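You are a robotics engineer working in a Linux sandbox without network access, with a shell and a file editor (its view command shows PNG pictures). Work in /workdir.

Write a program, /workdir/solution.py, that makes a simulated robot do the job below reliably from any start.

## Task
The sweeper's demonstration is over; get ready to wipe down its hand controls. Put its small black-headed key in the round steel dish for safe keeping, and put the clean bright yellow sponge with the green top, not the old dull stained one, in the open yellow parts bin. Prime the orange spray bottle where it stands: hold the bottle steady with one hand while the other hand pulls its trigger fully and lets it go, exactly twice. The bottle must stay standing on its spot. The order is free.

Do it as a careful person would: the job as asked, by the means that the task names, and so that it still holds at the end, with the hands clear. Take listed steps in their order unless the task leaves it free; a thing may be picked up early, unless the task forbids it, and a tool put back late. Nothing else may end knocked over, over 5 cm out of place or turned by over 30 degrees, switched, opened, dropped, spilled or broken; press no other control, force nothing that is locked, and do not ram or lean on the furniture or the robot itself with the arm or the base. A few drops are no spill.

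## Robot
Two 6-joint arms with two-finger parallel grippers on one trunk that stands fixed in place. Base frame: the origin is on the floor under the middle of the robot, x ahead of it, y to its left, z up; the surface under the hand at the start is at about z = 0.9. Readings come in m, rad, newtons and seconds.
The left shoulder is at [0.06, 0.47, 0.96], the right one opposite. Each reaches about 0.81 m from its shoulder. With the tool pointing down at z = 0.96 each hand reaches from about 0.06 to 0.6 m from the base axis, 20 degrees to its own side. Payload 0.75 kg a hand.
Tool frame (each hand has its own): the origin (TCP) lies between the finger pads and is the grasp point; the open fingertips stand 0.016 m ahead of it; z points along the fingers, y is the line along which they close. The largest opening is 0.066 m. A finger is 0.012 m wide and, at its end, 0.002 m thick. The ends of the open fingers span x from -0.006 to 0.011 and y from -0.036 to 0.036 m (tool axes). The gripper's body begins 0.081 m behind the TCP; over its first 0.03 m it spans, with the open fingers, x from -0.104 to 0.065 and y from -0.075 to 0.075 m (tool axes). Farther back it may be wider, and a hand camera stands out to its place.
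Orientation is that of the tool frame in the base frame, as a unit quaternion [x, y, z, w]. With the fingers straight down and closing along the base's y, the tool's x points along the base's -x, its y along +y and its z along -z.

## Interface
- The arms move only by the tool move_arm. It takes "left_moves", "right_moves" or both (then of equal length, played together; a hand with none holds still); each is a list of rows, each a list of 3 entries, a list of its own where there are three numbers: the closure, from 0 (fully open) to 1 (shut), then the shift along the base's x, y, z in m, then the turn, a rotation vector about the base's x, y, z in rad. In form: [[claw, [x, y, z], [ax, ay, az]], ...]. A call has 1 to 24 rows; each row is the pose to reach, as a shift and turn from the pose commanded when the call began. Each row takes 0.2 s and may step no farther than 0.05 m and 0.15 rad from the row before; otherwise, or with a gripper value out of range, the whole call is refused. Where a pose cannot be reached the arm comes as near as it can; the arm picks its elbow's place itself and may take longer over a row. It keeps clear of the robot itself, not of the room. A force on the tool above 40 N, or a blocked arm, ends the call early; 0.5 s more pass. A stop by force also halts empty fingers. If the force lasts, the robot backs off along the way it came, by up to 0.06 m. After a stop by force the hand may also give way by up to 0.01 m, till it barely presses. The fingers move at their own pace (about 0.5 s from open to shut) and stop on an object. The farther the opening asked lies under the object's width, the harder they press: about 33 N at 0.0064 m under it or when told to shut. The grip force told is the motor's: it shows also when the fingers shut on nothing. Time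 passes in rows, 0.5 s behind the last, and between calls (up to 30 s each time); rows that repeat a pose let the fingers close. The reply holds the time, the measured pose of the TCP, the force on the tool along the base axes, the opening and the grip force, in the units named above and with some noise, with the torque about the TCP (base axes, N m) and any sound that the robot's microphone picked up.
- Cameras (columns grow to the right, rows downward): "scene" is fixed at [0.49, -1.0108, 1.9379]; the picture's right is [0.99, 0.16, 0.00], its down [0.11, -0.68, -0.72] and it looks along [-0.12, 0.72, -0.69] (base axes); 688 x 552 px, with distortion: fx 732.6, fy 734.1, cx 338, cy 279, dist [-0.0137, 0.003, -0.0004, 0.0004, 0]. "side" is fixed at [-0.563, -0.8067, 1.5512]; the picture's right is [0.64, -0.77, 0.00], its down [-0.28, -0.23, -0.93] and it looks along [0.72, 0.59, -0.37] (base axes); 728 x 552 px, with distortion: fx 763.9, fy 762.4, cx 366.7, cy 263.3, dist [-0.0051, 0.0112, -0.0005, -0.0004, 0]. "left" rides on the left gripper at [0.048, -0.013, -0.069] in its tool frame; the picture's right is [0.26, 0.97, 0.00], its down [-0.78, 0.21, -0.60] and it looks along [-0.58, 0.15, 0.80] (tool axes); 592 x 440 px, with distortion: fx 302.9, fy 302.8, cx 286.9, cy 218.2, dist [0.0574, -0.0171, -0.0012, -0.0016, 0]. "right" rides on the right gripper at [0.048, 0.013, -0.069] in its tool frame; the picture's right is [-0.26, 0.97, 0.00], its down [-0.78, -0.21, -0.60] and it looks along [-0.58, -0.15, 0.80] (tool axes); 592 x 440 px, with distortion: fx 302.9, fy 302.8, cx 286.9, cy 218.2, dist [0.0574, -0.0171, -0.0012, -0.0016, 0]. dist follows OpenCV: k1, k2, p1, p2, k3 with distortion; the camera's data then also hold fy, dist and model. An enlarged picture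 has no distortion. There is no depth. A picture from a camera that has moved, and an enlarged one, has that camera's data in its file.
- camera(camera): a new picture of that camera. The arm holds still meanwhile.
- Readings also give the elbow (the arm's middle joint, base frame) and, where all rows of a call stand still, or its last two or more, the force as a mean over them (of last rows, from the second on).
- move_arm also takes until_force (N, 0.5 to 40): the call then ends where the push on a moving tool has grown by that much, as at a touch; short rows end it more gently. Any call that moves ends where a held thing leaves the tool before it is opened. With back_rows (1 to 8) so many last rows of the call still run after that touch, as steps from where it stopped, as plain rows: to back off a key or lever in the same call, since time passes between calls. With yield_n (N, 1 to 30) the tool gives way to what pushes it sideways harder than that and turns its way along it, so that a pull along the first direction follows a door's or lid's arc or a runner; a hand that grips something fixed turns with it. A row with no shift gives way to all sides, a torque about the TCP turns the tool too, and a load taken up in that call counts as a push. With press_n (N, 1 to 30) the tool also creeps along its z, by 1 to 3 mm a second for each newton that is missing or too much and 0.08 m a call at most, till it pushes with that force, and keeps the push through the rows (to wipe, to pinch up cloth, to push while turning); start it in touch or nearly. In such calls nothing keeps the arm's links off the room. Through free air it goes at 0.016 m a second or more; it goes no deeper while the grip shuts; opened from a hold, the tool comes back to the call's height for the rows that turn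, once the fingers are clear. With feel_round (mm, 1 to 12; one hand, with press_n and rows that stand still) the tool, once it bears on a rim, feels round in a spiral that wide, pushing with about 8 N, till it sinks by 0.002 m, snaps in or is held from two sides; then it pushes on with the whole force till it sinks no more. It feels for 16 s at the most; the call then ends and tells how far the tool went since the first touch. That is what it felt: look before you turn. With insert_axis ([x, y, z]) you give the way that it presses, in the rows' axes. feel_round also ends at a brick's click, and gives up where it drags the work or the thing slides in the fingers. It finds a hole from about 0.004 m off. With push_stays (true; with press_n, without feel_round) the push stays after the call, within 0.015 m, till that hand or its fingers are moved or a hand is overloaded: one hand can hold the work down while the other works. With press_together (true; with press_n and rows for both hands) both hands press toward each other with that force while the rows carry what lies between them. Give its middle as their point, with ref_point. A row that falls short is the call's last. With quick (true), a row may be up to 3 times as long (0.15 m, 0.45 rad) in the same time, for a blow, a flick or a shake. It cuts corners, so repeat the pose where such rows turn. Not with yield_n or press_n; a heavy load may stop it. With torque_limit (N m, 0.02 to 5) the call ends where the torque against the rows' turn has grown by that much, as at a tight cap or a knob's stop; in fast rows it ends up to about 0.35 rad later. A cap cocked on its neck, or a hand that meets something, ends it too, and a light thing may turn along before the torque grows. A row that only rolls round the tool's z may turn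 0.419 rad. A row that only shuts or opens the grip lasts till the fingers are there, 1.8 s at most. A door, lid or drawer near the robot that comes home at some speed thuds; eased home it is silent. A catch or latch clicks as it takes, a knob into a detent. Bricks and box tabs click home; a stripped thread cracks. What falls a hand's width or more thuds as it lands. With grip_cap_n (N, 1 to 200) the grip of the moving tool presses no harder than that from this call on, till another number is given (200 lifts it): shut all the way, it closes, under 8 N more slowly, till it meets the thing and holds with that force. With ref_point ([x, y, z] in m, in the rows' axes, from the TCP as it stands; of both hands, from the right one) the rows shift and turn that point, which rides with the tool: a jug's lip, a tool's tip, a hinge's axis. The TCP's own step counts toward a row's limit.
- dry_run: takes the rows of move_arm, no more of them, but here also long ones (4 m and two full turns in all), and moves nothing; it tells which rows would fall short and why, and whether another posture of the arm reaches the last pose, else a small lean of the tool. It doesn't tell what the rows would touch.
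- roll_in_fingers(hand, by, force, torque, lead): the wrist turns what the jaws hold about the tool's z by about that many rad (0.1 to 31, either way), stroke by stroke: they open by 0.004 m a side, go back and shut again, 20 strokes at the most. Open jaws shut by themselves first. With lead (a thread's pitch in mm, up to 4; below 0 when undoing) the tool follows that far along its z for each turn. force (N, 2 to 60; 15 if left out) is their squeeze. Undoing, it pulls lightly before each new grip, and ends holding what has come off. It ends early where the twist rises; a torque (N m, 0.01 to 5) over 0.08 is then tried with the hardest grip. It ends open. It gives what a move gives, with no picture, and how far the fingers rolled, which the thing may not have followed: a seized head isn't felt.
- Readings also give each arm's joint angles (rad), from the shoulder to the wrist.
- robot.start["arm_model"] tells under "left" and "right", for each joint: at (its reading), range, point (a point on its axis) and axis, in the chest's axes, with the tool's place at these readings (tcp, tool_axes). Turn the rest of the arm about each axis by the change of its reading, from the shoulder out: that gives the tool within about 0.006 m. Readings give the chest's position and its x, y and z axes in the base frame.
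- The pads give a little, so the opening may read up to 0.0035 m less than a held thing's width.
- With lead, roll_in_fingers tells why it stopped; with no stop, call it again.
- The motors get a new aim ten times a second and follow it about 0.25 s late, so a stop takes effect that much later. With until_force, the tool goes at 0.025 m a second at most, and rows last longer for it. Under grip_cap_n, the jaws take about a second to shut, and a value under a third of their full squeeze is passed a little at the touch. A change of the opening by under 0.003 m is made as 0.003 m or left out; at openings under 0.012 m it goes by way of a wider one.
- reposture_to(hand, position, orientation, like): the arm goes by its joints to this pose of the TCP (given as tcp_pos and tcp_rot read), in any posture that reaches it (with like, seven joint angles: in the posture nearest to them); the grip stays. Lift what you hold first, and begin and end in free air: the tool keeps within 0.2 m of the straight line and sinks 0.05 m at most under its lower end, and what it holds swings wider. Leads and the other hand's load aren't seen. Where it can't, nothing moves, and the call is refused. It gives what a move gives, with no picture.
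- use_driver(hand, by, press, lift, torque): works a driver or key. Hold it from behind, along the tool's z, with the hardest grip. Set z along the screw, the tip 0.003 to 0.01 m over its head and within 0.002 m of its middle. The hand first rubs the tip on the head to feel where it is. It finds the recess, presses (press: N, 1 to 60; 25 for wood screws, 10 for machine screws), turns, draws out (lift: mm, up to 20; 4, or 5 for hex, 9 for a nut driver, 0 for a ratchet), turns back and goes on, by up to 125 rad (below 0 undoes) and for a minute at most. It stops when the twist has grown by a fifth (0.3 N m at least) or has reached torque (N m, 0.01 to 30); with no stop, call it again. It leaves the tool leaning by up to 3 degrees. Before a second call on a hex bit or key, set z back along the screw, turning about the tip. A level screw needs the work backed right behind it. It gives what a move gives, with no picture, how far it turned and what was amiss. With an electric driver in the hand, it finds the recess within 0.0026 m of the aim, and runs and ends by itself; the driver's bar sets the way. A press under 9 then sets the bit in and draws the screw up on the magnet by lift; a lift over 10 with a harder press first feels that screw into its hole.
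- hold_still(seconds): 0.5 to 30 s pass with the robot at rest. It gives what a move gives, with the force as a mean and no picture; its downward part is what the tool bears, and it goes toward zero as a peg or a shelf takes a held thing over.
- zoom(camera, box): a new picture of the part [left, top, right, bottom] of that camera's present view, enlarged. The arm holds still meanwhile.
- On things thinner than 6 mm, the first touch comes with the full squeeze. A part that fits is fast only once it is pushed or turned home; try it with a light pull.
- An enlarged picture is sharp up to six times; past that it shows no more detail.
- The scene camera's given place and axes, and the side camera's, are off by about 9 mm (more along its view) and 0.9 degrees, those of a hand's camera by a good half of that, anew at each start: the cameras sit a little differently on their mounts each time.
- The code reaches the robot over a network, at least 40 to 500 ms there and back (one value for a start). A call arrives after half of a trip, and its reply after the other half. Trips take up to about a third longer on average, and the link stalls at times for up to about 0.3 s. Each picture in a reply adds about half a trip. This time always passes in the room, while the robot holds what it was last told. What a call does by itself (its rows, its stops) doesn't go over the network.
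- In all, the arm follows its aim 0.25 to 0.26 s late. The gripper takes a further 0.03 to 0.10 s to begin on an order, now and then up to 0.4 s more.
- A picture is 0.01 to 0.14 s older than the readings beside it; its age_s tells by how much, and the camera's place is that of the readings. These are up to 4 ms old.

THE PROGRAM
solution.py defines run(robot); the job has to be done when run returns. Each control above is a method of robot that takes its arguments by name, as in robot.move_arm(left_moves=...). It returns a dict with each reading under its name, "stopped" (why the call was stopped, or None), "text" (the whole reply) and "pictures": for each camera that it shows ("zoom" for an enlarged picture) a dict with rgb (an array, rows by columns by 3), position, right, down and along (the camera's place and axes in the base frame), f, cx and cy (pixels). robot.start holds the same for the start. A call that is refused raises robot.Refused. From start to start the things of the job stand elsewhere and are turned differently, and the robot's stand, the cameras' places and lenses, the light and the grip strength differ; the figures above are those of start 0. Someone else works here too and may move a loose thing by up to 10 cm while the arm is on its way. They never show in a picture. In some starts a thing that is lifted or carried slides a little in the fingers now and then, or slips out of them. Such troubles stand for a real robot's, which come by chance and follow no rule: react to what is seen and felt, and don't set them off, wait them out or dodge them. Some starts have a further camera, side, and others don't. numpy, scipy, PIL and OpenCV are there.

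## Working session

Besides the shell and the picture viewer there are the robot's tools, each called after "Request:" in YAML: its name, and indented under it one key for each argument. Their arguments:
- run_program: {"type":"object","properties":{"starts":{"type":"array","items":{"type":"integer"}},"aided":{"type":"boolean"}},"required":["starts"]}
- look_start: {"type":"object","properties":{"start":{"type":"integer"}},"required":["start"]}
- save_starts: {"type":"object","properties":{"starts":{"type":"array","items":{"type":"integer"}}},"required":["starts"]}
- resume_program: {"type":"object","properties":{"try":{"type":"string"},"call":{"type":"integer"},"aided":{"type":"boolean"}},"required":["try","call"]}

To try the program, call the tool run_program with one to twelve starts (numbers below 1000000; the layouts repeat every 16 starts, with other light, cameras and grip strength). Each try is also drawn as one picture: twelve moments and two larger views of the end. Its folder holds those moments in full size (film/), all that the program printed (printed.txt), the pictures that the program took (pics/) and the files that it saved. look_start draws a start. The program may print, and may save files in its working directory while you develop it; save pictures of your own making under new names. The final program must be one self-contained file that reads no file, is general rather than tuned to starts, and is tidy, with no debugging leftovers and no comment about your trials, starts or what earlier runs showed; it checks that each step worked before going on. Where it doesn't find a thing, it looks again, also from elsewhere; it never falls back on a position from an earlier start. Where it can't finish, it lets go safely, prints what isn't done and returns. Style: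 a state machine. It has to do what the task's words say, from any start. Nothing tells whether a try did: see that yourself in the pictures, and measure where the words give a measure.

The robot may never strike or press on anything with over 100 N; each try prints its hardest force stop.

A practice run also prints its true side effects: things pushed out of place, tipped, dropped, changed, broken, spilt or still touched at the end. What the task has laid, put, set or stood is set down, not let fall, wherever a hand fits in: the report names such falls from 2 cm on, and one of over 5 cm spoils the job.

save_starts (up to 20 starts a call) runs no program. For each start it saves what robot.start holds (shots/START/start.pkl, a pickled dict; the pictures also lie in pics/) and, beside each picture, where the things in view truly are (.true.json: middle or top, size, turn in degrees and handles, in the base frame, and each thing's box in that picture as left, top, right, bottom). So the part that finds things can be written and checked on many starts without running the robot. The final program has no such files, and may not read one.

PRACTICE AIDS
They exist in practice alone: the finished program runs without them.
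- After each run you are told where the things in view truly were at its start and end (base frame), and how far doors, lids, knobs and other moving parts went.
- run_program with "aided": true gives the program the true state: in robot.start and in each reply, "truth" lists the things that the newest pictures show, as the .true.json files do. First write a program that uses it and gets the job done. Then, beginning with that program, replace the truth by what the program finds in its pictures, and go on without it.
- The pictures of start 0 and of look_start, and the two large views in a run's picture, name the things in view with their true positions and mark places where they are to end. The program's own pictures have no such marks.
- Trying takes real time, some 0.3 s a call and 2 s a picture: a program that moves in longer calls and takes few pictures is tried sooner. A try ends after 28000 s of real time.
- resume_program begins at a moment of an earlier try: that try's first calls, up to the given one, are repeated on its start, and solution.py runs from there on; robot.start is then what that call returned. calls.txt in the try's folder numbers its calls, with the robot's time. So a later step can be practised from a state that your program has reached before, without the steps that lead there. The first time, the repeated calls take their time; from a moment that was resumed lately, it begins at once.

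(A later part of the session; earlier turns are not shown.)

```bash
cd /workdir && cat src/10_geometry.py src/20_robot.py src/30_vision.py
```

```text
"""Put the key in the steel dish and the clean sponge in the yellow bin, and prime the orange spray bottle.

Things are found by fitting their known shapes to the outlines of their colours in the pictures. The fixed
cameras give a rough map; every grasp is then steered by the hand's own camera, which is first calibrated
on the fingers that it sees. The trigger is pulled by squeezing it against the bottle's collar while the
other hand holds the neck. The job itself is the state machine in class Job.
"""
import itertools
from collections import Counter
from contextlib import suppress
from dataclasses import dataclass
from enum import Enum, auto

import cv2
import numpy as np
from scipy.linalg import block_diag
from scipy.ndimage import distance_transform_edt
from scipy.spatial import ConvexHull
from scipy.spatial.transform import Rotation

MM = 0.001
DEG = np.pi / 180
UP = np.array([0.0, 0.0, 1.0])
FAR = 0.05
TABLE_Z = 0.9
WORK_ZONE = ((0.2, 0.8), (-0.65, 0.65))


# ---------------------------------------------------------------- geometry

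def turn(vector):
    return Rotation.from_rotvec(vector).as_matrix()


def turn_vector(matrix):
    return Rotation.from_matrix(matrix).as_rotvec()


def about(axis, angle):
    """Rotations about the x, y or z axis (0, 1, 2) by one angle or an array of them."""
    angle = np.asarray(angle, float)
    i, j = (axis + 1) % 3, (axis + 2) % 3
    matrix = np.zeros(angle.shape + (3, 3))
    matrix[..., axis, axis] = 1
    matrix[..., i, i] = matrix[..., j, j] = np.cos(angle)
    matrix[..., j, i] = np.sin(angle)
    matrix[..., i, j] = -np.sin(angle)
    return matrix


def frame(rotation=np.eye(3), origin=(0, 0, 0)):
    rotation, origin = np.asarray(rotation), np.asarray(origin)
    pose = np.zeros(np.broadcast_shapes(rotation.shape[:-2], origin.shape[:-1]) + (4, 4))
    pose[..., :3, :3], pose[..., :3, 3], pose[..., 3, 3] = rotation, origin, 1
    return pose


def inverse(pose):
    back = np.swapaxes(pose[..., :3, :3], -1, -2)
    return frame(back, -(back @ pose[..., :3, 3:])[..., 0])


def moved(pose, change):
    """The pose after a shift, and a turn about its own origin, in the outer axes."""
    return frame(turn(change[3:]) @ pose[:3, :3], pose[:3, 3] + change[:3])


def gap(pose, other):
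    """The shift and the turn that lead from one pose to another."""
    return np.concatenate([other[:3, 3] - pose[:3, 3], turn_vector(other[:3, :3] @ pose[:3, :3].T)])


def carry(pose, points):
    """Points (n, 3) given in the frame of each pose, in the outer frame."""
    return points @ np.swapaxes(pose[..., :3, :3], -1, -2) + pose[..., None, :3, 3]


def shifted(pose, shift):
    return frame(pose[..., :3, :3], pose[..., :3, 3] + shift)


def backed(pose, distance):
    """A tool pose drawn back along its fingers."""
    return shifted(pose, -distance * pose[..., :3, 2])


def standing(spot):
    """The frame of a thing on the table at spot = (x, y, yaw); three more numbers raise it and lean it."""
    rise, *lean = spot[3:] if len(spot) > 3 else (0, 0, 0)
    return frame(turn([*lean, 0]) @ about(2, spot[2]), [spot[0], spot[1], TABLE_Z + rise])


def motion_at(point):
    """How a small shift and turn about the origin move a thing at the point: x, y, yaw, rise and leans."""
    matrix = np.eye(6)
    matrix[:3, 3:] = np.cross(np.eye(3), point).T
    return matrix[[0, 1, 5, 2, 3, 4]]


def turns_about(points, axes):
    """Small turns about axes through points, as columns of a shift and a turn about the origin."""
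    return np.vstack([np.cross(points, axes).T, np.transpose(axes)])


def wrap(angle, period=2 * np.pi):
    return (angle + period / 2) % period - period / 2


def ramp(value, zero, one):
    return np.clip((value - zero) / (one - zero), 0, 1)


def grid(*axes):
    """All combinations of the given values, as one array for each axis."""
    return [a.ravel() for a in np.meshgrid(*axes, indexing='ij')]


# ---------------------------------------------------------------- solids: lists of convex parts, given in mm

def box(xs, ys, zs):
    return MM * np.array(list(itertools.product(xs, ys, zs)), float)


def oval(half_x, half_y, z, squareness=2.0):
    angle = np.linspace(0, 2 * np.pi, 32, endpoint=False)
    unit = np.column_stack([np.cos(angle), np.sin(angle)])
    rim = np.sign(unit) * abs(unit) ** (2 / squareness) * [half_x, half_y]
    return MM * np.column_stack([rim, np.full(len(rim), z)])


def drum(radius, low, high):
    return np.vstack([oval(radius, radius, low), oval(radius, radius, high)])


def slab(profile, half_width):
    """A side profile of (x, z) corners, with a width along y."""
    return np.vstack([box([x], (-half_width, half_width), [z]) for x, z in profile])


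def plate(half_profile, low, high):
    """A top view of (x, y) corners, mirrored in y, with a height."""
    return np.vstack([box([x], (-y, y), (low, high)) for x, y in half_profile])


def rounded(half_x, half_y, radius, low, high):
    arc = np.linspace(0, np.pi / 2, 5)
    corners = [(side * (half_x - radius + radius * np.cos(a)), half_y - radius + radius * np.sin(a))
               for side in (-1, 1) for a in arc]
    return plate(corners, low, high)


def posed(pose, parts):
    return [carry(pose, part) for part in parts]


def skin(parts, spacing):
    """Points spread over the surface of a solid."""
    points = []
    for part in parts:
        for corners in part[ConvexHull(part).simplices]:
            n = int(np.linalg.norm(corners - np.roll(corners, 1, 0), axis=1).max() / spacing * 1.5) + 1
            a, b = grid(np.arange(n + 1), np.arange(n + 1))
            points.append(np.column_stack([a, b, n - a - b])[a + b <= n] / n @ corners)
    points = np.vstack([np.vstack(parts)] + points)
    return points[np.unique(np.round(points / spacing), axis=0, return_index=True)[1]]


class Field:
    """The signed distance to a solid, looked up in a grid."""

    def __init__(self, parts, cell):
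        corners = np.vstack(parts)
        self.cell, self.low = cell, corners.min(0) - FAR
        self.size = np.ceil((corners.max(0) + FAR - self.low) / cell).astype(int)
        inside = np.zeros(self.size, bool)
        for part in parts:
            first = ((part.min(0) - self.low) / cell).astype(int) - 1
            last = ((part.max(0) - self.low) / cell).astype(int) + 2
            index = np.column_stack(grid(*map(np.arange, first, last)))
            for plane in ConvexHull(part).equations:
                index = index[(self.low + index * cell) @ plane[:3] + plane[3] < cell / 2]
            inside[tuple(index.T)] = True
        self.distance = (cell * (distance_transform_edt(~inside) - distance_transform_edt(inside))).astype(np.float32)

    def nearest(self, pose, points):
        """The least distance of each row of points from the solid at the pose; FAR at the most."""
        index = ((points - pose[:3, 3]) @ pose[:3, :3] - self.low) / self.cell + 0.5
        near = ((index >= 0) & (index < self.size)).all(-1)
        distances = np.full(near.shape, FAR)
        distances[near] = self.distance[tuple(index[near].astype(int).T)]
        return np.minimum(distances.min(-1), FAR)


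# ---------------------------------------------------------------- the arms: kinematics and shape

SHOULDER = {'left': np.array([0.06, 0.47, 0.96]), 'right': np.array([0.06, -0.47, 0.96])}
JOINT_SIGNS = {'left': np.array([-1, 1, 1, -1, 1, -1]), 'right': np.ones(6)}
UPPER_ARM = np.array([0.05955, 0.0, 0.3])
FOREARM = 0.3
WRIST_TO_TCP = 0.1997
TOOL_AXES = np.array([[0.0, 0, 1], [0, 1, 0], [-1, 0, 0]])
JOINT_LOW = np.array([-2.0, -1.6, 0.4, -2.5, 0.13, -2.95])
JOINT_HIGH = np.array([2.0, 1.18, 2.9, 2.5, 2.15, 2.95])
REST = np.array([0.0, -0.45, 1.45, 0.0, 1.75, 0.0])
FULL_OPENING = 0.066
FINGERTIP, FINGER_TAPER = np.array([0.0025, 0.0, 0.016]), 15 * DEG


def tool_turn(azimuth, dip, roll=0.0):
    """The fingers point along the azimuth, dipped below level; with no roll they close level."""
    return about(2, azimuth) @ about(1, dip) @ about(0, roll) @ TOOL_AXES


def forward(side, joints):
    """The frames of the tool and of the forearm."""
    waist, shoulder, elbow, roll, pitch, spin = np.moveaxis(joints, -1, 0)
    elbow_at = SHOULDER[side] + about(2, waist) @ about(1, shoulder) @ UPPER_ARM
    forearm = about(2, waist) @ about(1, shoulder + elbow - np.pi / 2)
    tool = forearm @ about(0, roll) @ about(1, pitch) @ about(0, spin) @ TOOL_AXES
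    tcp = elbow_at + FOREARM * forearm[..., 0] + WRIST_TO_TCP * tool[..., 2]
    return frame(tool, tcp), frame(forearm, elbow_at)


def joint_motions(side, joints):
    """How each joint moves the tool, as columns of a shift and a turn about the origin."""
    tool, forearm = forward(side, joints)
    wrist, across, along = backed(tool, WRIST_TO_TCP)[:3, 3], forearm[:3, 1], forearm[:3, 0]
    axes = [UP, across, across, along, turn(joints[3] * along) @ across, tool[:3, 2]]
    return turns_about([SHOULDER[side], SHOULDER[side], forearm[:3, 3], wrist, wrist, wrist], axes)


def solve(side, tool):
    """The joints (elbow up, wrist bent forward) for tool poses; out of reach, the elbow comes out straight."""
    wrist = tool[..., :3, 3] - WRIST_TO_TCP * tool[..., :3, 2] - SHOULDER[side]
    reach, upper = np.linalg.norm(wrist, axis=-1), np.linalg.norm(UPPER_ARM)
    rise = np.arcsin(wrist[..., 2] / reach)
    at_shoulder = np.arccos(np.clip((upper ** 2 + reach ** 2 - FOREARM ** 2) / (2 * upper * reach), -1, 1))
    at_wrist = np.arccos(np.clip((FOREARM ** 2 + reach ** 2 - upper ** 2) / (2 * FOREARM * reach), -1, 1))
    waist = np.arctan2(wrist[..., 1], wrist[..., 0])
    shoulder = np.pi / 2 - rise - at_shoulder - np.arctan2(UPPER_ARM[0], UPPER_ARM[2])
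    forearm = about(2, waist) @ about(1, at_wrist - rise)
    m = np.swapaxes(forearm, -1, -2) @ tool[..., :3, :3] @ TOOL_AXES.T
    return np.stack([waist, shoulder, at_wrist - rise + np.pi / 2 - shoulder,
                     np.arctan2(m[..., 1, 0], -m[..., 2, 0]), np.arccos(np.clip(m[..., 0, 0], -1, 1)),
                     np.arctan2(m[..., 0, 1], m[..., 0, 2])], -1)


def spare(joints):
    """The radians left to the nearest joint limit."""
    return np.minimum(joints - JOINT_LOW, JOINT_HIGH - joints).min(-1)


def awkwardness(joints):
    """The cost of a posture. With the elbow near straight, the joints' friction passes for a great force;
    with the wrist near straight, small moves take wide turns."""
    return (4 * np.maximum(0.25 - spare(joints), 0) + 5 * np.maximum(1.05 - joints[..., 2], 0) ** 2
            + 4 * np.maximum(0.5 - joints[..., 4], 0) + 0.04 * abs(joints - REST)[..., 3:].sum(-1))


def tip_at(turns, x, y, z):
    """Tool poses with these turns and the middle between the fingertips at these places."""
    return frame(turns, np.stack(np.broadcast_arrays(x, y, z), -1) - turns @ FINGERTIP)


FINGER_END = np.vstack([box((-2.4, 7.3), (0.3, 2), [16]), box((-15.2, 15.2), (3.7, 17.9), [-21.6])])
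FINGER_MIDDLE = np.vstack([FINGER_END[4:], box((-27, 24), (6, 32), [-53])])
FINGER_ROOT = np.vstack([FINGER_MIDDLE[4:], box((-22, 22), (1, 33), [-62]), box((-20, 20), (1, 30), [-80])])
HAND_BODY = [box((-24, 24), (-75, 75), (-106, -79)),
             box((-30, 30), (-32, 32), (-140, -106)),
             slab([(-61, -110), (-98, -92), (-108, -118), (-72, -138)], 22),
             box((-62, -30), (-14, 14), (-138, -116)),
             slab([(24, -90), (44, -80), (54, -68), (67, -81), (55, -95), (24, -98)], 24),
             drum(36, -220, -140)]
FOREARM_BODY = [box((0, 300), (-30, 30), (-25, 35))]


def fingers(opening, sections=(FINGER_END, FINGER_MIDDLE, FINGER_ROOT)):
    return [(part + [0, opening / 2, 0]) * [1, side, 1] for side in (1, -1) for part in sections]


def finger_skin(opening):
    points = FINGER_SKIN + [0, opening / 2, 0]
    return np.vstack([points, points * [1, -1, 1]])


FINGER_SKIN = skin([FINGER_END, FINGER_MIDDLE, FINGER_ROOT], 8 * MM)
HAND_SKIN = np.vstack([skin(HAND_BODY[:-1], 8 * MM), skin(HAND_BODY[-1:], 20 * MM)])
FOREARM_SKIN = skin(FOREARM_BODY, 30 * MM)
ARM_FIELDS = (Field(HAND_BODY + fingers(0.04), 4 * MM), Field(FOREARM_BODY, 8 * MM))


# ---------------------------------------------------------------- pictures

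class View:
    """A picture freed of distortion, with its camera's frame and what is in doubt about that frame."""

    def __init__(self, picture, camera=None, correction=np.eye(4)):
        self.camera, self.f, self.centre = camera, picture['f'], np.array([picture['cx'], picture['cy']])
        rgb = np.ascontiguousarray(picture['rgb'])
        self.size = np.array(rgb.shape[1::-1])
        if picture.get('dist') is not None:
            lens = np.array([[self.f, 0, self.centre[0]], [0, picture.get('fy', self.f), self.centre[1]], [0, 0, 1]])
            pinhole = lens.copy()
            pinhole[1, 1] = self.f
            maps = cv2.initUndistortRectifyMap(lens, np.asarray(picture['dist'], float), None, pinhole,
                                               rgb.shape[1::-1], cv2.CV_32FC1)
            rgb = cv2.remap(rgb, *maps, cv2.INTER_LINEAR, borderMode=cv2.BORDER_REPLICATE)
        self.rgb = cv2.GaussianBlur(rgb.astype(np.float32) + 1, (0, 0), 0.8)
        axes = np.column_stack([picture['right'], picture['down'], picture['along']])
        self.given = frame(Rotation.from_matrix(axes).as_matrix(), picture['position'])
        self.pose = correction @ self.given
        self.slopes = None      # how the camera's errors move it
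        self.doubt = None       # the covariance of that motion
        self.blocked = np.zeros(rgb.shape[:2], np.uint8)
        self.colours = {}

    def local(self, points):
        return (points - self.pose[:3, 3]) @ self.pose[:3, :3]

    def project(self, points):
        local = self.local(points)
        return self.centre + self.f * local[..., :2] / np.maximum(local[..., 2:], 0.01)

    def gradient(self, points, normals):
        """The shift in pixels along each normal for a metre's shift of its point."""
        local = self.local(points)
        slope = np.column_stack([normals, -(normals * local[:, :2]).sum(1) / local[:, 2]])
        return self.f / local[:, 2:] * slope @ self.pose[:3, :3].T

    def on_level(self, pixel, z):
        """Where the pixel's ray comes down to the height z; None if it doesn't."""
        ray = self.pose[:3, :3] @ np.append((pixel - self.centre) / self.f, 1)
        length = (z - self.pose[2, 3]) / ray[2]
        return self.pose[:3, 3] + length * ray if length > 0 else None

    def shows(self, points):
        pixels = self.project(points)
        index = np.clip(pixels, 0, self.size - 1).astype(int)
        within = ((pixels > 4) & (pixels < self.size - 5)).all(1) & (self.local(points)[:, 2] > 0.02)
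        return within & (self.blocked[index[:, 1], index[:, 0]] == 0)

    def stamp(self, parts, covers=()):
        """The silhouette of a solid, less that of its covers."""
        mask = np.zeros_like(self.blocked)
        for value, solid in ((1, parts), (0, covers)):
            for part in solid:
< truncated lines 347-428 >
... ramp(r / of_wood(r, r, g, b, 150), 0.7, 0.5) * ramp(saturation(r, g, b), 0.2, 0.12)


# ---------------------------------------------------------------- fitting shapes to pictures

@dataclass(eq=False)
class Shape:
    """A thing as it rests on the table, in its own frame."""
    colour: object          # the colour of the parts
    parts: list
    period: float           # it looks the same after this turn; 0 if it is round
    covers: tuple = ()      # parts of other colours
    marker: object = None   # the colour by which it is first spotted, if that is another one
    trim: tuple = None      # a second colour that it has to show, and the parts of that colour
    field: Field = None     # of all that a hand must keep clear of
    lopsided: bool = False  # its ends differ in a way that matters to its outline alone
    least_fill: float = 0.8
    least_score: float = 0.6

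    def __post_init__(self):
        corners = np.vstack(self.parts)
        self.middle, self.extent = corners[:, 2].mean(), np.ptp(corners, axis=0).max()

    def at(self, spot):
        pose = standing(spot)
        return posed(pose, self.parts), posed(pose, self.covers)


@dataclass
class Sighting:
    shape: Shape
    spot: np.ndarray         # x, y, yaw, and how far it seems raised and leant
    information: np.ndarray  # what the edges tell of those six numbers
    pull: np.ndarray         # where the edges alone would draw them, weighted by that information
    score: float             # how much of the outline in sight lies on an edge of the right colour
    seen: float              # how much of the outline is in sight
    support: float           # the length of those edges, in pixels


def outline(view, parts, covers=(), spacing=4.0):
    """Points on the edge of a solid's silhouette, and their outward normals in the picture."""
    hulls = []
    for part in (*parts, *covers):
        pixels = np.clip(view.project(part), -4000, 4000)
        order = cv2.convexHull(pixels.astype(np.float32), returnPoints=False)[:, 0]
        sides = np.roll(pixels[order], -1, 0) - pixels[order]
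        lengths = np.linalg.norm(sides, axis=1) + 1e-9
        hulls.append((part[order], pixels[order], lengths, sides[:, ::-1] * [1, -1] / lengths[:, None]))
    points, normals = [], []
    for k, (corners, _, lengths, outward) in enumerate(hulls[:len(parts)]):
        ends = np.cumsum(lengths)
        along = np.arange(spacing / 2, ends[-1], spacing)
        side = np.searchsorted(ends, along)
        share = ((ends[side] - along) / lengths[side])[:, None]
        spots = corners[side] * share + np.roll(corners, -1, 0)[side] * (1 - share)
        beside = view.project(spots) + 1.5 * outward[side]
        free = np.ones(len(spots), bool)
        for _, pixels, _, others in hulls[:k] + hulls[k + 1:]:
            free &= (beside @ others.T - (pixels * others).sum(1)).max(1) > 0
        points.append(spots[free])
        normals.append(outward[side][free])
    return np.vstack(points), np.vstack(normals)


def nearest_edges(view, colour, pixels, normals, reach):
    """How far out along each normal the colour ends, and whether it clearly ends there."""
    steps = np.arange(-reach - 2, reach + 2.1, 0.5 if reach < 10 else 1.0)
    width = 4 if reach < 10 else 3
    line = pixels[:, None] + steps[:, None] * normals[:, None]
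    sums = np.cumsum(np.pad(sample(view.colour(colour), line), ((0, 0), (1, 0))), 1)
    drop = (2 * sums[:, width:-width] - sums[:, :-2 * width] - sums[:, 2 * width:]) / width
    places = (steps[width - 1:-width] + steps[width:len(steps) - width + 1]) / 2
    best = (drop * (1 - 0.4 * abs(places) / reach)).argmax(1)
    offset, clear = places[best], drop[np.arange(len(best)), best] > 0.3
    edge = pixels + offset[:, None] * normals
    clear &= sample(view.blocked, (edge + 2 * normals)[None])[0] == 0
    if reach < 6:
        across = sample(view.rgb, edge[:, None] + np.linspace(-3, 3, 13)[:, None] * normals[:, None])
        change = across[:, 0] - across[:, -1]
        share = ((across - across[:, -1:]) @ change[..., None])[..., 0] / ((change ** 2).sum(1)[:, None] + 1)
        offset = offset + np.clip(np.clip(share, 0, 1).sum(1) / 2 - 3.25, -1.5, 1.5)
    return offset, clear


def robust_step(slopes, misses, noise, spread, prior, off_prior):
    """One Gauss-Newton step that discounts misses beyond the spread; gives it and its information matrix."""
    step, information = np.zeros(len(prior)), prior
    for width in (3 * spread, 1.5 * spread, spread, spread):
        weights = 1 / (1 + ((misses - slopes @ step) / width) ** 2) ** 2 / noise ** 2
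        information = slopes.T * weights @ slopes + prior
        step = np.linalg.solve(information, slopes.T @ (weights * misses) - prior @ off_prior)
    return step, information


def stencil(view, parts, covers, scale, corner, size):
    """A solid's silhouette (1) and a band around it (-1), in a scaled window of the picture."""
    inside, covered = np.zeros(size[::-1], np.uint8), np.zeros(size[::-1], np.uint8)
    for image, solid in ((inside, parts), (covered, covers)):
        for part in solid:
            fill(image, (view.project(part) - corner + 0.5) * scale - 0.5)
    band = cv2.dilate(inside, cv2.getStructuringElement(cv2.MORPH_ELLIPSE, (11, 11)))
    return (2.0 * inside - band).astype(np.float32) * (1 - covered)


def evidence(view, shape, scale, corner, size):
    """In the same window: 1 where the picture has the shape's colour, -1 where not, 0 where it can't tell."""
    image = 2 * view.colour(shape.colour) - 1
    if shape.marker is not black:
        image = np.where((image < 0) & (view.colour(unseen) > 0), -0.15, image)
    image = (image * (1 - view.blocked)).astype(np.float32)
    if scale < 0.8:
        image = cv2.GaussianBlur(image, (0, 0), 0.4 / scale)
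    return cv2.warpAffine(image, np.column_stack([scale * np.eye(2), (0.5 - corner) * scale - 0.5]), tuple(size))


def rough_matches(view, shape, spots, radius):
    """For each spot, the shift of the silhouette in the picture that suits best: (merit, spot, shift)."""
    depth = view.local(np.append(spots[0][:2], TABLE_Z + shape.middle))[2]
    solids = [shape.at(spot) for spot in spots]
    pixels = view.project(np.vstack([np.vstack(parts) for parts, _ in solids]))
    slack = min(radius * view.f / max(depth, 0.05), 150)
    low, high = np.maximum(pixels.min(0), -slack), np.minimum(pixels.max(0), view.size + slack)
    if (high - low < 4).any():
        return []
    scale = min(1.5, 60 / np.sqrt(np.prod(high - low)))
    corner, size, pad = low - 6 / scale, ((high - low) * scale).astype(int) + 12, int(slack * scale) + 1
    field = evidence(view, shape, scale, corner - pad / scale, size + 2 * pad)
    away = np.hypot(*np.mgrid[-pad:pad + 1, -pad:pad + 1]) / pad
    matches = []
    for spot, (parts, covers) in zip(spots, solids):
        pattern = stencil(view, parts, covers, scale, corner, size)
        merit = cv2.matchTemplate(field, pattern, cv2.TM_CCORR) / (abs(pattern).sum() + 1) - 0.03 * away ** 2
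        row, column = np.unravel_index(merit.argmax(), merit.shape)
        matches.append((merit[row, column], spot, (np.array([column, row]) - pad) / scale))
    return matches


def edge_slopes(view, spot, points, normals):
    """How far each edge point moves along its normal with each of the spot's six numbers."""
    slope = view.gradient(points, normals)
    return np.hstack([slope, np.cross(points - standing(spot)[:3, 3], slope)])[:, [0, 1, 5, 2, 3, 4]]


def fit(view, shape, spot, shift, leeway):
    """Pulls the shape's outline onto the picture's edges; leeway is how far x, y and yaw may be off."""
    start = np.concatenate([spot, np.zeros(3)])
    levelling = motion_at(standing(spot)[:3, 3])[3:]
    doubt = levelling @ view.doubt @ levelling.T + np.diag([2 * MM, 0.5 * DEG, 0.5 * DEG]) ** 2
    prior = np.linalg.inv(block_diag(np.diag(leeway) ** 2, doubt))
    extent = min(np.ptp(view.project(np.vstack(shape.at(spot)[0])), axis=0).max(), 400)
    spacing = np.clip(extent / 40, 1.5, 5)
    points, normals = outline(view, *shape.at(spot), spacing)
    near = (view.local(points)[:, 2] > 0.03) & (abs(view.project(points) + shift - view.size / 2) < view.size / 2).all(1)
    slopes = edge_slopes(view, start, points[near], normals[near])
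    spot = start + robust_step(slopes, normals[near] @ shift, 15, 100, prior, np.zeros(6))[0]
    for reach in (*np.maximum(extent * np.array([0.09, 0.07, 0.05, 0.03, 0.02]), 3), 4, 3, 3):
        points, normals = outline(view, *shape.at(spot), spacing)
        in_sight = view.shows(points)
        if in_sight.sum() < 12:
            return None
        points, normals = points[in_sight], normals[in_sight]
        pixels, slopes = view.project(points), edge_slopes(view, spot, points, normals)
        misses, clear = nearest_edges(view, shape.colour, pixels, normals, reach)
        pixels_a_mm = view.f * MM / np.median(view.local(points)[:, 2])
        noise = np.hypot(2.5, 1.2 * pixels_a_mm) * (1 + reach / 8)
        step, information = robust_step(slopes[clear], misses[clear], noise, max(reach / 2.5, 1.5), prior, spot - start)
        spot = spot + step
    on_edge = clear & (abs(misses - slopes @ step) < np.hypot(1.5, 0.6 * pixels_a_mm))
    inner = (pixels - 2.5 * normals)[None]
    hidden = (sample(view.colour(unseen), inner)[0] > 0.5) & (sample(view.colour(shape.colour), inner)[0] < 0.5)
    hidden &= ~on_edge
    inside = view.stamp(*shape.at(spot)) > view.blocked
    coloured = view.colour(shape.colour)[inside] > 0.5
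    filled = coloured.sum() / ((coloured | (view.colour(unseen)[inside] == 0)).sum() + 1)
    strain = spot[3:] @ prior[3:, 3:] @ spot[3:]
    score = on_edge.sum() / ((~hidden).sum() + 1) * min(1, filled / shape.least_fill) ** 2 - 0.01 * max(0, strain - 12)
    return Sighting(shape, spot, information - prior, prior @ (spot - start), score,
                    (~hidden).sum() / len(in_sight), on_edge.sum() * spacing)


def match(view, shape, xy, radius, yaw=None):
    """The best fit of the shape near a place, at any yaw or near the given one; None if there is none."""
    period = shape.period * (2 if shape.lopsided else 1)
    if not period:
        yaws, leeway = [0.0], 1e-3
    elif yaw is None:
        yaws, leeway = np.arange(0, period, 15 * DEG), 0.3
    else:
        yaws, leeway = np.arange(yaw, yaw + period - 1, np.pi), 0.12
    matches = rough_matches(view, shape, [np.append(xy[:2], yaw) for yaw in yaws], radius)
    tried, sightings = [], []
    for merit, spot, shift in sorted(matches, key=lambda m: -m[0]):
        if len(tried) < 4 and merit > 0.05 and all(abs(wrap(spot[2] - t, period)) > 0.6 for t in tried):
            tried.append(spot[2])
            sighting = fit(view, shape, spot, shift, (radius, radius, leeway))
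            if sighting and yaw is not None and shape.period > np.pi and spot[2] != yaw:
                sighting.score -= 0.05 if convincing(sighting) else 1
            sightings.append(sighting)
    return max(filter(None, sightings), key=worth, default=None)


def worth(sighting):
    return sighting.score * min(1.0, 0.4 + sighting.seen)


def convincing(sighting):
    """Whether a sighting can stand by itself."""
    return sighting is not None and sighting.score >= sighting.shape.least_score and sighting.seen >= 0.5


def plausible(sighting):
    """Whether a sighting will do for a thing that was expected there."""
    return sighting is not None and (sighting.score >= sighting.shape.least_score and sighting.seen >= 0.3
                                     or sighting.score >= 0.4 and sighting.support >= 150)


def in_work_zone(place, margin=0.0):
    return all(low - margin < value < high + margin for value, (low, high) in zip(place, WORK_ZONE))


def candidates(view, shape):
    """Places in the work zone with a patch of the shape's colour and about its size, the likeliest first."""
    mask = ((view.colour(shape.marker or shape.colour) > 0.5) & (view.blocked == 0)).astype(np.uint8)
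    mask = cv2.morphologyEx(mask, cv2.MORPH_OPEN, np.ones((3, 3), np.uint8))
    _, _, stats, centres = cv2.connectedComponentsWithStats(mask)
    found = []
    for area, centre in zip(stats[1:, cv2.CC_STAT_AREA], centres[1:]):
        place = view.on_level(centre, TABLE_Z + shape.middle) if area >= 12 else None
        if place is not None and in_work_zone(place, 0.05):
            pixels = view.project(np.vstack(shape.at([*place[:2], 0.8])[0])).astype(np.float32)
            share = area / (cv2.contourArea(cv2.convexHull(pixels)) + 1)
            if 0.15 < share < (1.6 if shape.marker else 4):
                found.append((abs(np.log(share / 0.8)), place))
    return [place for _, place in sorted(found, key=lambda f: f[0])[:6]]


def trimmed(view, sighting):
    """Whether the thing has its second colour, as far as that part of it is in sight."""
    if sighting.shape.trim is None:
        return True
    colour, parts = sighting.shape.trim
    patch = view.stamp(posed(standing(sighting.spot), parts), sighting.shape.at(sighting.spot)[0]) > view.blocked
    return patch.sum() < 40 or view.colour(colour)[patch].mean() > 0.25


def search(view, shape):
    """The sightings of the shape anywhere in the picture, the best first."""
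    sightings = [match(view, shape, place, 0.45 * shape.extent) for place in candidates(view, shape)]
    return sorted((s for s in sightings if s and in_work_zone(s.spot) and trimmed(view, s)), key=worth, reverse=True)


def fit_mount(views, openings):
    """The frame of a hand's camera from views of the fingers, all in the tool frame, and how well it fits."""
    given = views[0].pose
    prior = np.diag(np.array([6 * MM] * 3 + [0.35 * DEG] * 3) ** -2)
    fits = []
    for shift in [np.zeros(3)] + [sign * 8 * MM * axis for axis in np.eye(3) for sign in (1, -1)]:
        change = np.concatenate([shift, np.zeros(3)])
        for reach in (45, 35, 25, 15, 9, 5, 4, 3):
            slopes, misses, count = [], [], 0
            for view, opening in zip(views, openings):
                view.pose = moved(given, change)
                points, normals = outline(view, fingers(opening, [FINGER_END]))
                keep = view.shows(points) & (points[:, 2] > FINGER_END[:, 2].min() + MM)
                points, normals = points[keep], normals[keep]
                offset, clear = nearest_edges(view, dark, view.project(points), normals, reach)
                slope = view.gradient(points, normals)
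                slopes.append(-np.hstack([slope, np.cross(points - view.pose[:3, 3], slope)])[clear])
                misses.append(offset[clear])
                count += len(points)
            misses = np.concatenate(misses)
            change += robust_step(np.vstack(slopes), misses, 2 + reach / 4, max(reach / 2.5, 1), prior, change)[0]
        fits.append((moved(given, change), (abs(misses) < 1.2).sum() / count))
        if fits[-1][1] > 0.8:
            break
    return max(fits, key=lambda f: f[1])
```

```bash
cd /workdir && sed -n 50,140p src/30_vision.py; cat src/40_things.py src/50_atlas.py
```

```text
    def stamp(self, parts, covers=()):
        """The silhouette of a solid, less that of its covers."""
        mask = np.zeros_like(self.blocked)
        for value, solid in ((1, parts), (0, covers)):
            for part in solid:
                if self.local(part)[:, 2].min() > 0.005:
                    fill(mask, self.project(part), value)
        return mask

    def block(self, parts, rim=5):
        """Marks what a solid hides."""
        self.blocked |= cv2.dilate(self.stamp(parts), np.ones((2 * rim + 1, 2 * rim + 1), np.uint8))

    def colour(self, test):
        if test not in self.colours:
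            self.colours[test] = test(*np.moveaxis(self.rgb, -1, 0)).astype(np.float32)
        return self.colours[test]


def fill(image, pixels, value=1):
    hull = cv2.convexHull(np.clip(pixels, -4000, 4000).astype(np.float32))
    cv2.fillConvexPoly(image, np.rint(hull * 8).astype(np.int32), value, shift=3)


def sample(image, pixels):
    pixels = pixels.astype(np.float32)
    return cv2.remap(image, pixels[..., 0], pixels[..., 1], cv2.INTER_LINEAR, borderMode=cv2.BORDER_REPLICATE)


def saturation(r, g, b):
    high, low = np.maximum(np.maximum(r, g), b), np.minimum(np.minimum(r, g), b)
    return (high - low) / (high + low + 20)


def wood(r, g, b):
    return (abs(g / r - 0.78) < 0.1) & (abs(b / g - 0.7) < 0.13) & (r > 60)


def of_wood(values, r, g, b, usual):
    """The median of the values over the table top's pixels."""
    top = wood(r, g, b)
    return np.median(values[top]) if top.mean() > 0.03 else usual


def orange(r, g, b):
    """Glossy orange, with its pink glints."""
    body = ramp(g / r, 0.67, 0.57) * ramp(g / r, 0.2, 0.28) * ramp(b / r, 0.5, 0.38) * ramp(r, 25, 50)
    hue = (g - b) / np.maximum(r - b, 1)
    return np.maximum(body, ramp(hue, 0.34, 0.26) * ramp(r - g, 12, 19) * ramp(b / r, 0.3, 0.4) * ramp(r, 70, 100))


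def yellow(r, g, b):
    return ramp(g / r, 0.62, 0.7) * ramp(g / r, 1.1, 1.0) * ramp(b / g, 0.56, 0.44) * ramp(r, 30, 50)


def green(r, g, b):
    return ramp(g / r, 1.1, 1.35) * ramp(g / b, 1.1, 1.3) * ramp(g - np.maximum(r, b), 3, 7)


def foam(r, g, b):
    return ramp(g / r, 0.6, 0.68) * ramp(g / r, 1.1, 1.0) * ramp(b / g / of_wood(b / g, r, g, b, 0.7), 0.92, 0.8)


def blue(r, g, b):
    return ramp(b / r, 1.6, 2.2) * ramp(b / g, 1.25, 1.5) * ramp(b, 25, 45)


def dark(r, g, b):
    return ramp(np.maximum(np.maximum(r, g), b), 90, 35)


def unseen(r, g, b):
    """Black may be a part of the robot, so it says nothing on what lies behind it."""
    return (np.maximum(np.maximum(r, g), b) < 62) & (saturation(r, g, b) < 0.13)


def grey(r, g, b):
    level = saturation(r, g, b)
    return ramp(level / of_wood(level, r, g, b, 0.25), 0.7, 0.35)


def steel(r, g, b):
    return grey(r, g, b) * ramp(g, 30, 50)


def black(r, g, b):
    return ramp(r / of_wood(r, r, g, b, 150), 0.7, 0.5) * ramp(saturation(r, g, b), 0.2, 0.12)


# ---------------------------------------------------------------- fitting shapes to pictures
# ---------------------------------------------------------------- the things

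# The bottle: the origin lies under its neck, and x points out of the nozzle.
BOTTLE_RINGS = [oval(50.1, 27.1, 0, 2.6), oval(53.7, 28, 8, 2.6), oval(53.6, 28.6, 100, 2.6),
                oval(47.3, 25.8, 116, 2.6), oval(30.8, 21.3, 147, 2.5), oval(15.5, 15.9, 177),
                oval(13.6, 13.6, 186), oval(13.6, 13.6, 208.6)]
BOTTLE_BODY = [np.vstack(BOTTLE_RINGS[:4])] + [np.vstack(BOTTLE_RINGS[k:k + 2]) for k in range(3, 7)]
COLLAR = [drum(16.5, 208.6, 226.2), drum(10.7, 226.2, 240)]
TRIGGER = [slab([(31.2, 246), (40.6, 247), (39.6, 220.6), (47.2, 220.6)], 6.2),
           slab([(38.8, 201.6), (43.9, 201.6), (39.6, 220.6), (47.2, 220.6)], 6.2)]
TRIGGER_PIVOT = np.array([36, 0, 248]) * MM
TRIGGER_TRAVEL = 20 * DEG
NOZZLE = [box((45, 58), (-7.4, 7.4), (252.8, 267.8))]
SPRAY_HEAD = (slab([(45, 250), (45, 268), (42, 270), (-24, 267), (-31, 262), (-35, 245), (-16, 238), (14, 240)], 12.5),
              slab([(-31, 262), (-39.5, 232), (-34, 226.5), (-16, 238)], 12.5))
BOTTLE_TOP = COLLAR + TRIGGER + NOZZLE
BOTTLE = Shape(orange, BOTTLE_BODY + BOTTLE_TOP, 2 * np.pi, SPRAY_HEAD, least_fill=0.5,
               field=Field([*BOTTLE_BODY, *BOTTLE_TOP, *SPRAY_HEAD], 2.5 * MM))
HEAD_FIELD, TRIGGER_FIELD = Field([*NOZZLE, *SPRAY_HEAD], 1.5 * MM), Field(TRIGGER, 2 * MM)
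OTHER_BOTTLE = Shape(blue, BOTTLE_BODY, np.pi, least_fill=0.5, least_score=0.45,
                     field=Field([np.vstack([oval(62, 36, 0, 3), oval(62, 36, 120, 3), oval(66, 28, 275, 3)])], 5 * MM))

# The key: the origin lies under the widest part of its head, and x points along the blade.
KEY_HEAD = plate([(-12, 8), (-11, 10.8), (-8, 12.6), (7, 12.6), (17.5, 5.5)], 0, 6)
KEY_BLADE = [box((17.5, 21.5), (-5, 5), (2, 4)), plate([(21.5, 3), (34, 3), (37.5, 0.3)], 2, 4)]
KEY = Shape(grey, [KEY_HEAD] + KEY_BLADE, 2 * np.pi, marker=black)

DISH_FLOOR = 14 * MM
DISH_WALL = np.vstack([box((58, 62), (-12, 12), [0]), box((69, 75), (-15, 15), [42])])
DISH = Shape(steel, [drum(73, 40, 42)], 0, least_score=0.5,
             field=Field(list(carry(frame(about(2, np.arange(16) * np.pi / 8)), DISH_WALL)), 3 * MM))

SPONGE_SIZE, SPONGE_BLOCK = np.array([96, 66, 32]) * MM, box((-48, 48), (-33, 33), (0, 32))
SPONGE = Shape(green, [rounded(47.5, 32, 8, 24, 31), rounded(46.5, 31, 7, 31, 32)], np.pi,
               trim=(foam, [rounded(47.5, 32, 8, 1, 24)]), field=Field([SPONGE_BLOCK], 4 * MM))

# The bin: x points out of its low front.
BIN_WALLS = [np.vstack([box((-117.5, 117.5), (side * 71, side * 75), [125]),
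                        box((-114, 114), (side * 68, side * 71), [0])]) for side in (-1, 1)]
BIN_WALLS += [np.vstack([box((-117.5, -113), (-75, 75), [125]), box((-114, -111), (-71, 71), [0])]),
              np.vstack([box((112, 116), (-73, 73), [65]), box((111, 114), (-71, 71), [0])]),
              box((-114, 114), (-71, 71), (0, 4)), box((-117, -102), (-73, 73), (112, 121)),
              box((114, 117.5), (-74, -63), (65, 125)), box((114, 117.5), (63, 74), (65, 125))]
BIN_SIDES = BIN_WALLS[:3] + BIN_WALLS[5:6]
BIN = Shape(yellow, BIN_WALLS, np.pi, lopsided=True,
            field=Field(BIN_SIDES + [part * [-1, 1, 1] for part in BIN_SIDES[2:]], 2.5 * MM))
BIN_FLOOR = 4 * MM

# The shapes in which each thing may be found.
THINGS = {'bottle': [BOTTLE], 'bin': [BIN], 'dish': [DISH], 'other bottle': [OTHER_BOTTLE],
          'sponge': [SPONGE], 'key': [KEY]}
FIXTURES = ('bottle', 'bin', 'dish', 'other bottle')


# ---------------------------------------------------------------- what is believed

class Atlas:
    """A Kalman filter over the things' spots and over how far the arms and the cameras lie off their data."""

    def __init__(self):
        self.owners, self.mean, self.covariance = np.zeros(0, object), np.zeros(0), np.zeros((0, 0))

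    def __contains__(self, name):
        return (self.owners == name).any()

    def __getitem__(self, name):
        return self.mean[self.owners == name]

    def forget(self, name):
        keep = self.owners != name
        self.owners, self.mean, self.covariance = self.owners[keep], self.mean[keep], self.covariance[keep][:, keep]

    def put(self, name, mean, spread):
        self.forget(name)
        self.owners = np.append(self.owners, [name] * len(mean))
        self.mean = np.append(self.mean, mean)
        self.covariance = block_diag(self.covariance, np.diag(np.square(spread)))

    def loosen(self, name, spread):
        index = np.flatnonzero(self.owners == name)
        self.covariance[index, index] += np.square(spread)

    def matrix(self, slopes):
        """A linear function of all that is believed, from its slopes for each name."""
        matrix = np.zeros((6, len(self.mean)))
        for name, block in slopes.items():
            matrix[:, self.owners == name] = block
        return matrix

    def doubt(self, slopes):
        matrix = self.matrix(slopes)
        return matrix @ self.covariance @ matrix.T

    def update(self, slopes, information, pull, limit=np.inf):
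        """Takes in a measurement of that function, unless it surprises by more than the limit."""
        matrix, doubt = self.matrix(slopes), self.doubt(slopes)
        damping = np.linalg.inv(np.eye(6) + information @ doubt)
        weighted = damping @ pull
        if weighted @ np.linalg.lstsq(information, pull, rcond=1e-7)[0] > limit:
            return False
        gain = self.covariance @ matrix.T
        self.mean = self.mean + gain @ weighted
        self.covariance = self.covariance - gain @ damping @ information @ gain.T
        self.covariance = (self.covariance + self.covariance.T) / 2
        return True
```

```bash
cd /workdir && cat src/60_hand.py
```

```text
# ---------------------------------------------------------------- moving the hands

DEAD_BAND = np.array([0.005, 0.044, 0.017, 0.005, 0.005, 0.005])
SAG = np.array([0.0, 0.019, 0.007, 0.0, 0.0, 0.0])
ARM_ERROR = np.array([1.2 * DEG] * 3 + [2.8 * DEG] * 3 + [4 * MM] * 3)
ARM_DRIFT = np.array([0.2 * DEG] * 3 + [0.35 * DEG] * 3 + [3.5 * MM] * 3)
LIFT = -np.eye(6)[1]
LEG = 18                # rows to a call
ROUTE_MARGIN = 0.035
CLUTTER_HEIGHT = 0.03
FINGER_ALLOWANCE = 0.006


class Setback(Exception):
    """A step did not work out."""


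class Slip(Setback):
    """A move ended early because the robot felt something leave the fingers."""


class OutOfSight(Setback):
    """No camera shows a thing where it should be."""


def crowding(clearance, margin):
    """The cost of less clearance than is wished for."""
    return 4 * np.maximum(1 - clearance / margin, 0) ** 2


class Hand:
    """One arm. It is steered by where it is believed to be, not by where it is read to be."""

    def __init__(self, side, rig):
        self.side, self.rig, self.atlas = side, rig, rig.atlas
        self.atlas.put(side, np.zeros(9), ARM_ERROR)
        self.reading = self.width = self.squeeze = None
        self.opening = FULL_OPENING         # as last ordered
        self.play = np.zeros(6)             # where each joint's order lies in its dead band
        self.mount_fix = np.eye(4)          # from the given place of its camera to the true one
        self.load = []                      # what it holds, as a solid in the tool frame

    def note(self, reply):
        reading = np.delete(reply[f'{self.side}_joint angles'], 2) * JOINT_SIGNS[self.side]
        if self.reading is not None:
            self.atlas.loosen(self.side, ARM_DRIFT * np.sqrt(np.linalg.norm(reading - self.reading)))
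        self.reading = reading
        self.width, self.squeeze = reply[f'{self.side}_gripper_width'], reply[f'{self.side}_grip_force']

    @property
    def joints(self):
        return self.reading + self.atlas[self.side][:6]

    @property
    def pose(self):
        return self.frames(self.joints)[0]

    def frames(self, joints):
        return [shifted(pose, self.atlas[self.side][6:]) for pose in forward(self.side, joints)]

    def joints_for(self, pose):
        return solve(self.side, shifted(pose, -self.atlas[self.side][6:]))

    def above(self, pose, height):
        """The pose lifted by the shoulder alone, which is in reach whenever the pose is."""
        radius = np.linalg.norm((pose[..., :3, 3] - SHOULDER[self.side])[..., :2], axis=-1, keepdims=True)
        return self.frames(self.joints_for(pose) + LIFT * height / radius)[0]

    def slopes(self):
        return np.hstack([joint_motions(self.side, self.joints), np.eye(6)[:, :3]])

    def correction(self):
        """Turns the given frame of a picture from this hand into the believed one."""
        return self.pose @ self.mount_fix @ inverse(forward(self.side, self.reading)[0])

    def solid(self):
        tool, forearm = self.frames(self.joints)
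        return posed(tool, fingers(self.width) + HAND_BODY + self.load) + posed(forearm, FOREARM_BODY)

    # Planning

    def clearance(self, joints, opening=FULL_OPENING, touching=(), floor=-1.0):
        """How far the arm stays from the things and from the other arm at each of these joint positions.

        The fingers and their load may touch the things named, and come down to the floor, a height over the table.
        """
        tool, forearm = self.frames(joints)
        body = np.concatenate([carry(tool, HAND_SKIN), carry(forearm, FOREARM_SKIN)], 1)
        tips = carry(tool, np.vstack([finger_skin(opening)] + [skin([part], 0.01) for part in self.load]))
        return np.minimum.reduce([self.rig.distance(body, self), body[..., 2].min(1) - TABLE_Z - CLUTTER_HEIGHT,
                                  self.rig.distance(tips, self, touching) + FINGER_ALLOWANCE,
                                  tips[..., 2].min(1) - TABLE_Z - floor])

    def wrist_turn(self, poses):
        """The cost of turning the wrist from here to each pose."""
        return 0.1 * abs(self.joints_for(poses) - self.joints)[..., 3:].sum(-1)

    def ranked(self, stages, costs, margin, count=1, **conditions):
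        """The best candidates as (cost, index); each stage holds a tool pose for every candidate."""
        joints = self.joints_for(np.array(stages))
        costs = costs + awkwardness(joints).max(0)
        feasible = (spare(joints).min(0) > 0.02) & (np.ptp(joints, axis=0).max(-1) < 1.5) & np.isfinite(costs)
        order = [index for index in np.argsort(costs) if feasible[index]]
        found = []
        for first in range(0, len(order), 30):
            chunk = order[first:first + 30]
            if len(found) >= count and costs[chunk[0]] > found[count - 1][0]:
                break
            clear = np.min([self.clearance(stage[chunk], **conditions) for stage in joints], 0)
            found += [(costs[k] + crowding(c, margin), k) for k, c in zip(chunk, clear) if c > margin / 4]
            found.sort()
        return found[:count]

    def choose(self, stages, costs, margin, **conditions):
        for _, index in self.ranked(stages, costs, margin, **conditions):
            return index
        raise Setback(f'the {self.side} hand finds no room to work')

    def paced(self, waypoints):
        """Joint positions from here through the waypoints, a row apart."""
        path = [self.joints]
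        for goal in waypoints:
            if abs(goal - path[-1]).max() > 0:
                poses = self.frames(np.linspace(path[-1], goal, 11))[0]
                shift = np.linalg.norm(np.diff(poses[:, :3, 3], axis=0), axis=1).max()
                swing = np.linalg.norm(turn_vector(poses[1:, :3, :3] @ inverse(poses[:-1])[:, :3, :3]), axis=1).max()
                rows = int(max(10 * shift / 0.03, 10 * swing / 0.11, abs(goal - path[-1]).max() / 0.12)) + 1
                path.extend(np.linspace(path[-1], goal, rows + 1)[1:])

    def escapes(self, joints):
        """Joint positions by way of which to leave these ones or come to them, as (cost, joints)."""
        ways = [(lift, joints + lift * LIFT) for lift in (0, 0.07, 0.15, 0.28, 0.5)]
        ways += [(0.4, joints + 0.1 * LIFT + swing * np.eye(6)[0]) for swing in (-0.15, 0.15)]
        back = self.joints_for(backed(self.frames(joints)[0], 0.05))
        return ways + [(0.3, back)] * bool(spare(back) > 0 and abs(back - joints).max() < 0.6)

    def route(self, goal):
        """The shortest of several routes to the joint positions that keeps clear of everything."""
        ends = itertools.product(self.escapes(self.joints), self.escapes(goal), ([], [REST]))
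        routes = [(out + back + 2 * len(via), [first, *via, last, goal]) for (out, first), (back, last), via in ends]
        least_lack, best = 0.012, None
        for _, waypoints in sorted(routes, key=lambda route: route[0]):
            path = self.paced(waypoints)
            clear = self.clearance(path, self.width, floor=0.02)
            tcp = self.frames(path)[0][:, :3, 3]
            near_ends = np.minimum(*[clear[k] + 0.25 * np.linalg.norm(tcp - tcp[k], axis=1) for k in (0, -1)])
            lack = (np.minimum(near_ends - 2 * MM, ROUTE_MARGIN) - clear).max()
            if lack < least_lack:
                least_lack, best = lack, path
            if lack <= 0:
                break
        if best is None:
            raise Setback(f'the {self.side} hand has no clear route')
        return best[1:]

    def line(self, poses, pace):
        """The joint positions along straight lines through the poses, a pace apart."""
        steps = [self.pose]
        for pose in poses:
            start, way = steps[-1], gap(steps[-1], pose)
            rows = int(max(np.linalg.norm(way[:3]) / pace, np.linalg.norm(way[3:]) / (6 * pace))) + 1
            steps += [moved(start, way * k / rows) for k in range(1, rows + 1)]
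        path = self.joints_for(np.array(steps))
        if spare(path).min() < -0.2 or abs(np.diff(path, axis=0)).max() > 1:
            raise Setback(f'the {self.side} hand cannot reach its goal')
        return path[1:]

    # Moving

    def follow(self, path, opening=None):
        """Passes through the joint positions, a row for each, changing the opening evenly on the way."""
        path = np.array(path) - self.atlas[self.side][:6]
        openings = np.linspace(self.opening, self.opening if opening is None else opening, len(path) + 1)[1:]
        for first in range(0, len(path), LEG):
            self.send(path[first:first + LEG], openings[first:first + LEG])

    def send(self, path, openings):
        """One call. Each order leads its joint by half the dead band, in the way that the joint is to turn."""
        play, anchor, rows = self.play, self.reading, []
        order = self.reading + play - SAG
        start = forward(self.side, order)[0]
        for joints, opening in zip(path, openings):
            moving = abs(joints - anchor) > 0.0012
            play = np.where(moving, np.sign(joints - anchor) * DEAD_BAND / 2, play)
            anchor = np.where(moving, joints, anchor)
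            step = gap(forward(self.side, order)[0], forward(self.side, joints + play - SAG)[0])
            count = int(max(np.linalg.norm(step[:3]) / 0.047, np.linalg.norm(step[3:]) / 0.14)) + 1
            for order in np.linspace(order, joints + play - SAG, count + 1)[1:]:
                change = gap(start, forward(self.side, order)[0])
                rows.append([closure(opening), change[:3].tolist(), change[3:].tolist()])
        self.opening = openings[-1]
        self.play_rows(rows[:24])
        self.play = np.clip(play + path[-1] - self.reading, -DEAD_BAND / 2, DEAD_BAND / 2)

    def play_rows(self, rows, **options):
        stopped = self.rig.call('move_arm', **{f'{self.side}_moves': rows}, **options)['stopped']
        if stopped:
            self.play = SAG
            raise (Slip if 'left the tool' in stopped else Setback)(f'the {self.side} hand was {stopped}')

    def go(self, joints):
        """Takes a clear route to the joint positions, and checks after each leg that nothing has been moved."""
        path = self.route(joints)
        for leg in np.array_split(path, len(path) // LEG + 1) if len(path) else ():
            self.follow(leg)
            self.rig.glance()

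    def travel(self, pose):
        self.go(self.joints_for(pose))

    def rest(self):
        if abs(self.joints - REST).max() > 0.2:
            self.go(REST)

    def slide(self, *poses, pace=0.012, opening=None):
        self.follow(self.line(poses, pace), opening)

    def settle(self, pose, tolerance=2 * MM, pace=0.012, tries=5):
        """Slides to the pose and corrects what the soft joints leave over."""
        for _ in range(tries):
            miss = gap(np.eye(4), inverse(self.pose) @ pose)
            aside = np.linalg.norm(miss[:2])
            if aside > 7 * MM or abs(miss[2]) > 2 * tolerance or np.linalg.norm(miss[3:]) > 3 * DEG:
                self.slide(pose, pace=pace)
            elif aside > tolerance:
                self.nudge(miss)
            else:
                break

    def nudge(self, miss):
        """A small step in the tool's axes, by the waist and the wrist alone, which have the least friction."""
        free, weights = [0, 3, 4, 5], np.array([1, 1, 0.3, 0.03, 0.03, 0.03])
        slopes = np.array([gap(np.eye(4), inverse(self.pose) @ self.frames(self.joints + MM * step)[0]) / MM
                           for step in np.eye(6)[free]])
        joints = self.joints
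        joints[free] += np.linalg.lstsq((slopes * weights).T, miss * weights, rcond=None)[0]
        self.follow([joints])

    def descend(self, pose, tolerance=1.2 * MM):
        """Slides down to the pose, and again if the joints' friction holds the hand above it."""
        for _ in range(3):
            if self.pose[2, 3] > pose[2, 3] + tolerance:
                self.slide(shifted(pose, -1.5 * MM * UP), pace=0.004)

    def rise(self, height, pace=0.02):
        if height > 0:
            goal = self.joints_for(self.above(self.pose, height))
            self.follow(np.linspace(self.joints, goal, int(height / pace) + 2)[1:])

    def grip(self, opening, force=200):
        """Opens or shuts the fingers where the hand stands, with that force at the most."""
        self.opening = opening
        for _ in range(3):
            with suppress(Slip):
                return self.play_rows([[closure(opening), [0, 0, 0], [0, 0, 0]]] * 2, grip_cap_n=force)


def closure(opening):
    return float(np.clip(1 - opening / FULL_OPENING, 0, 1))
```

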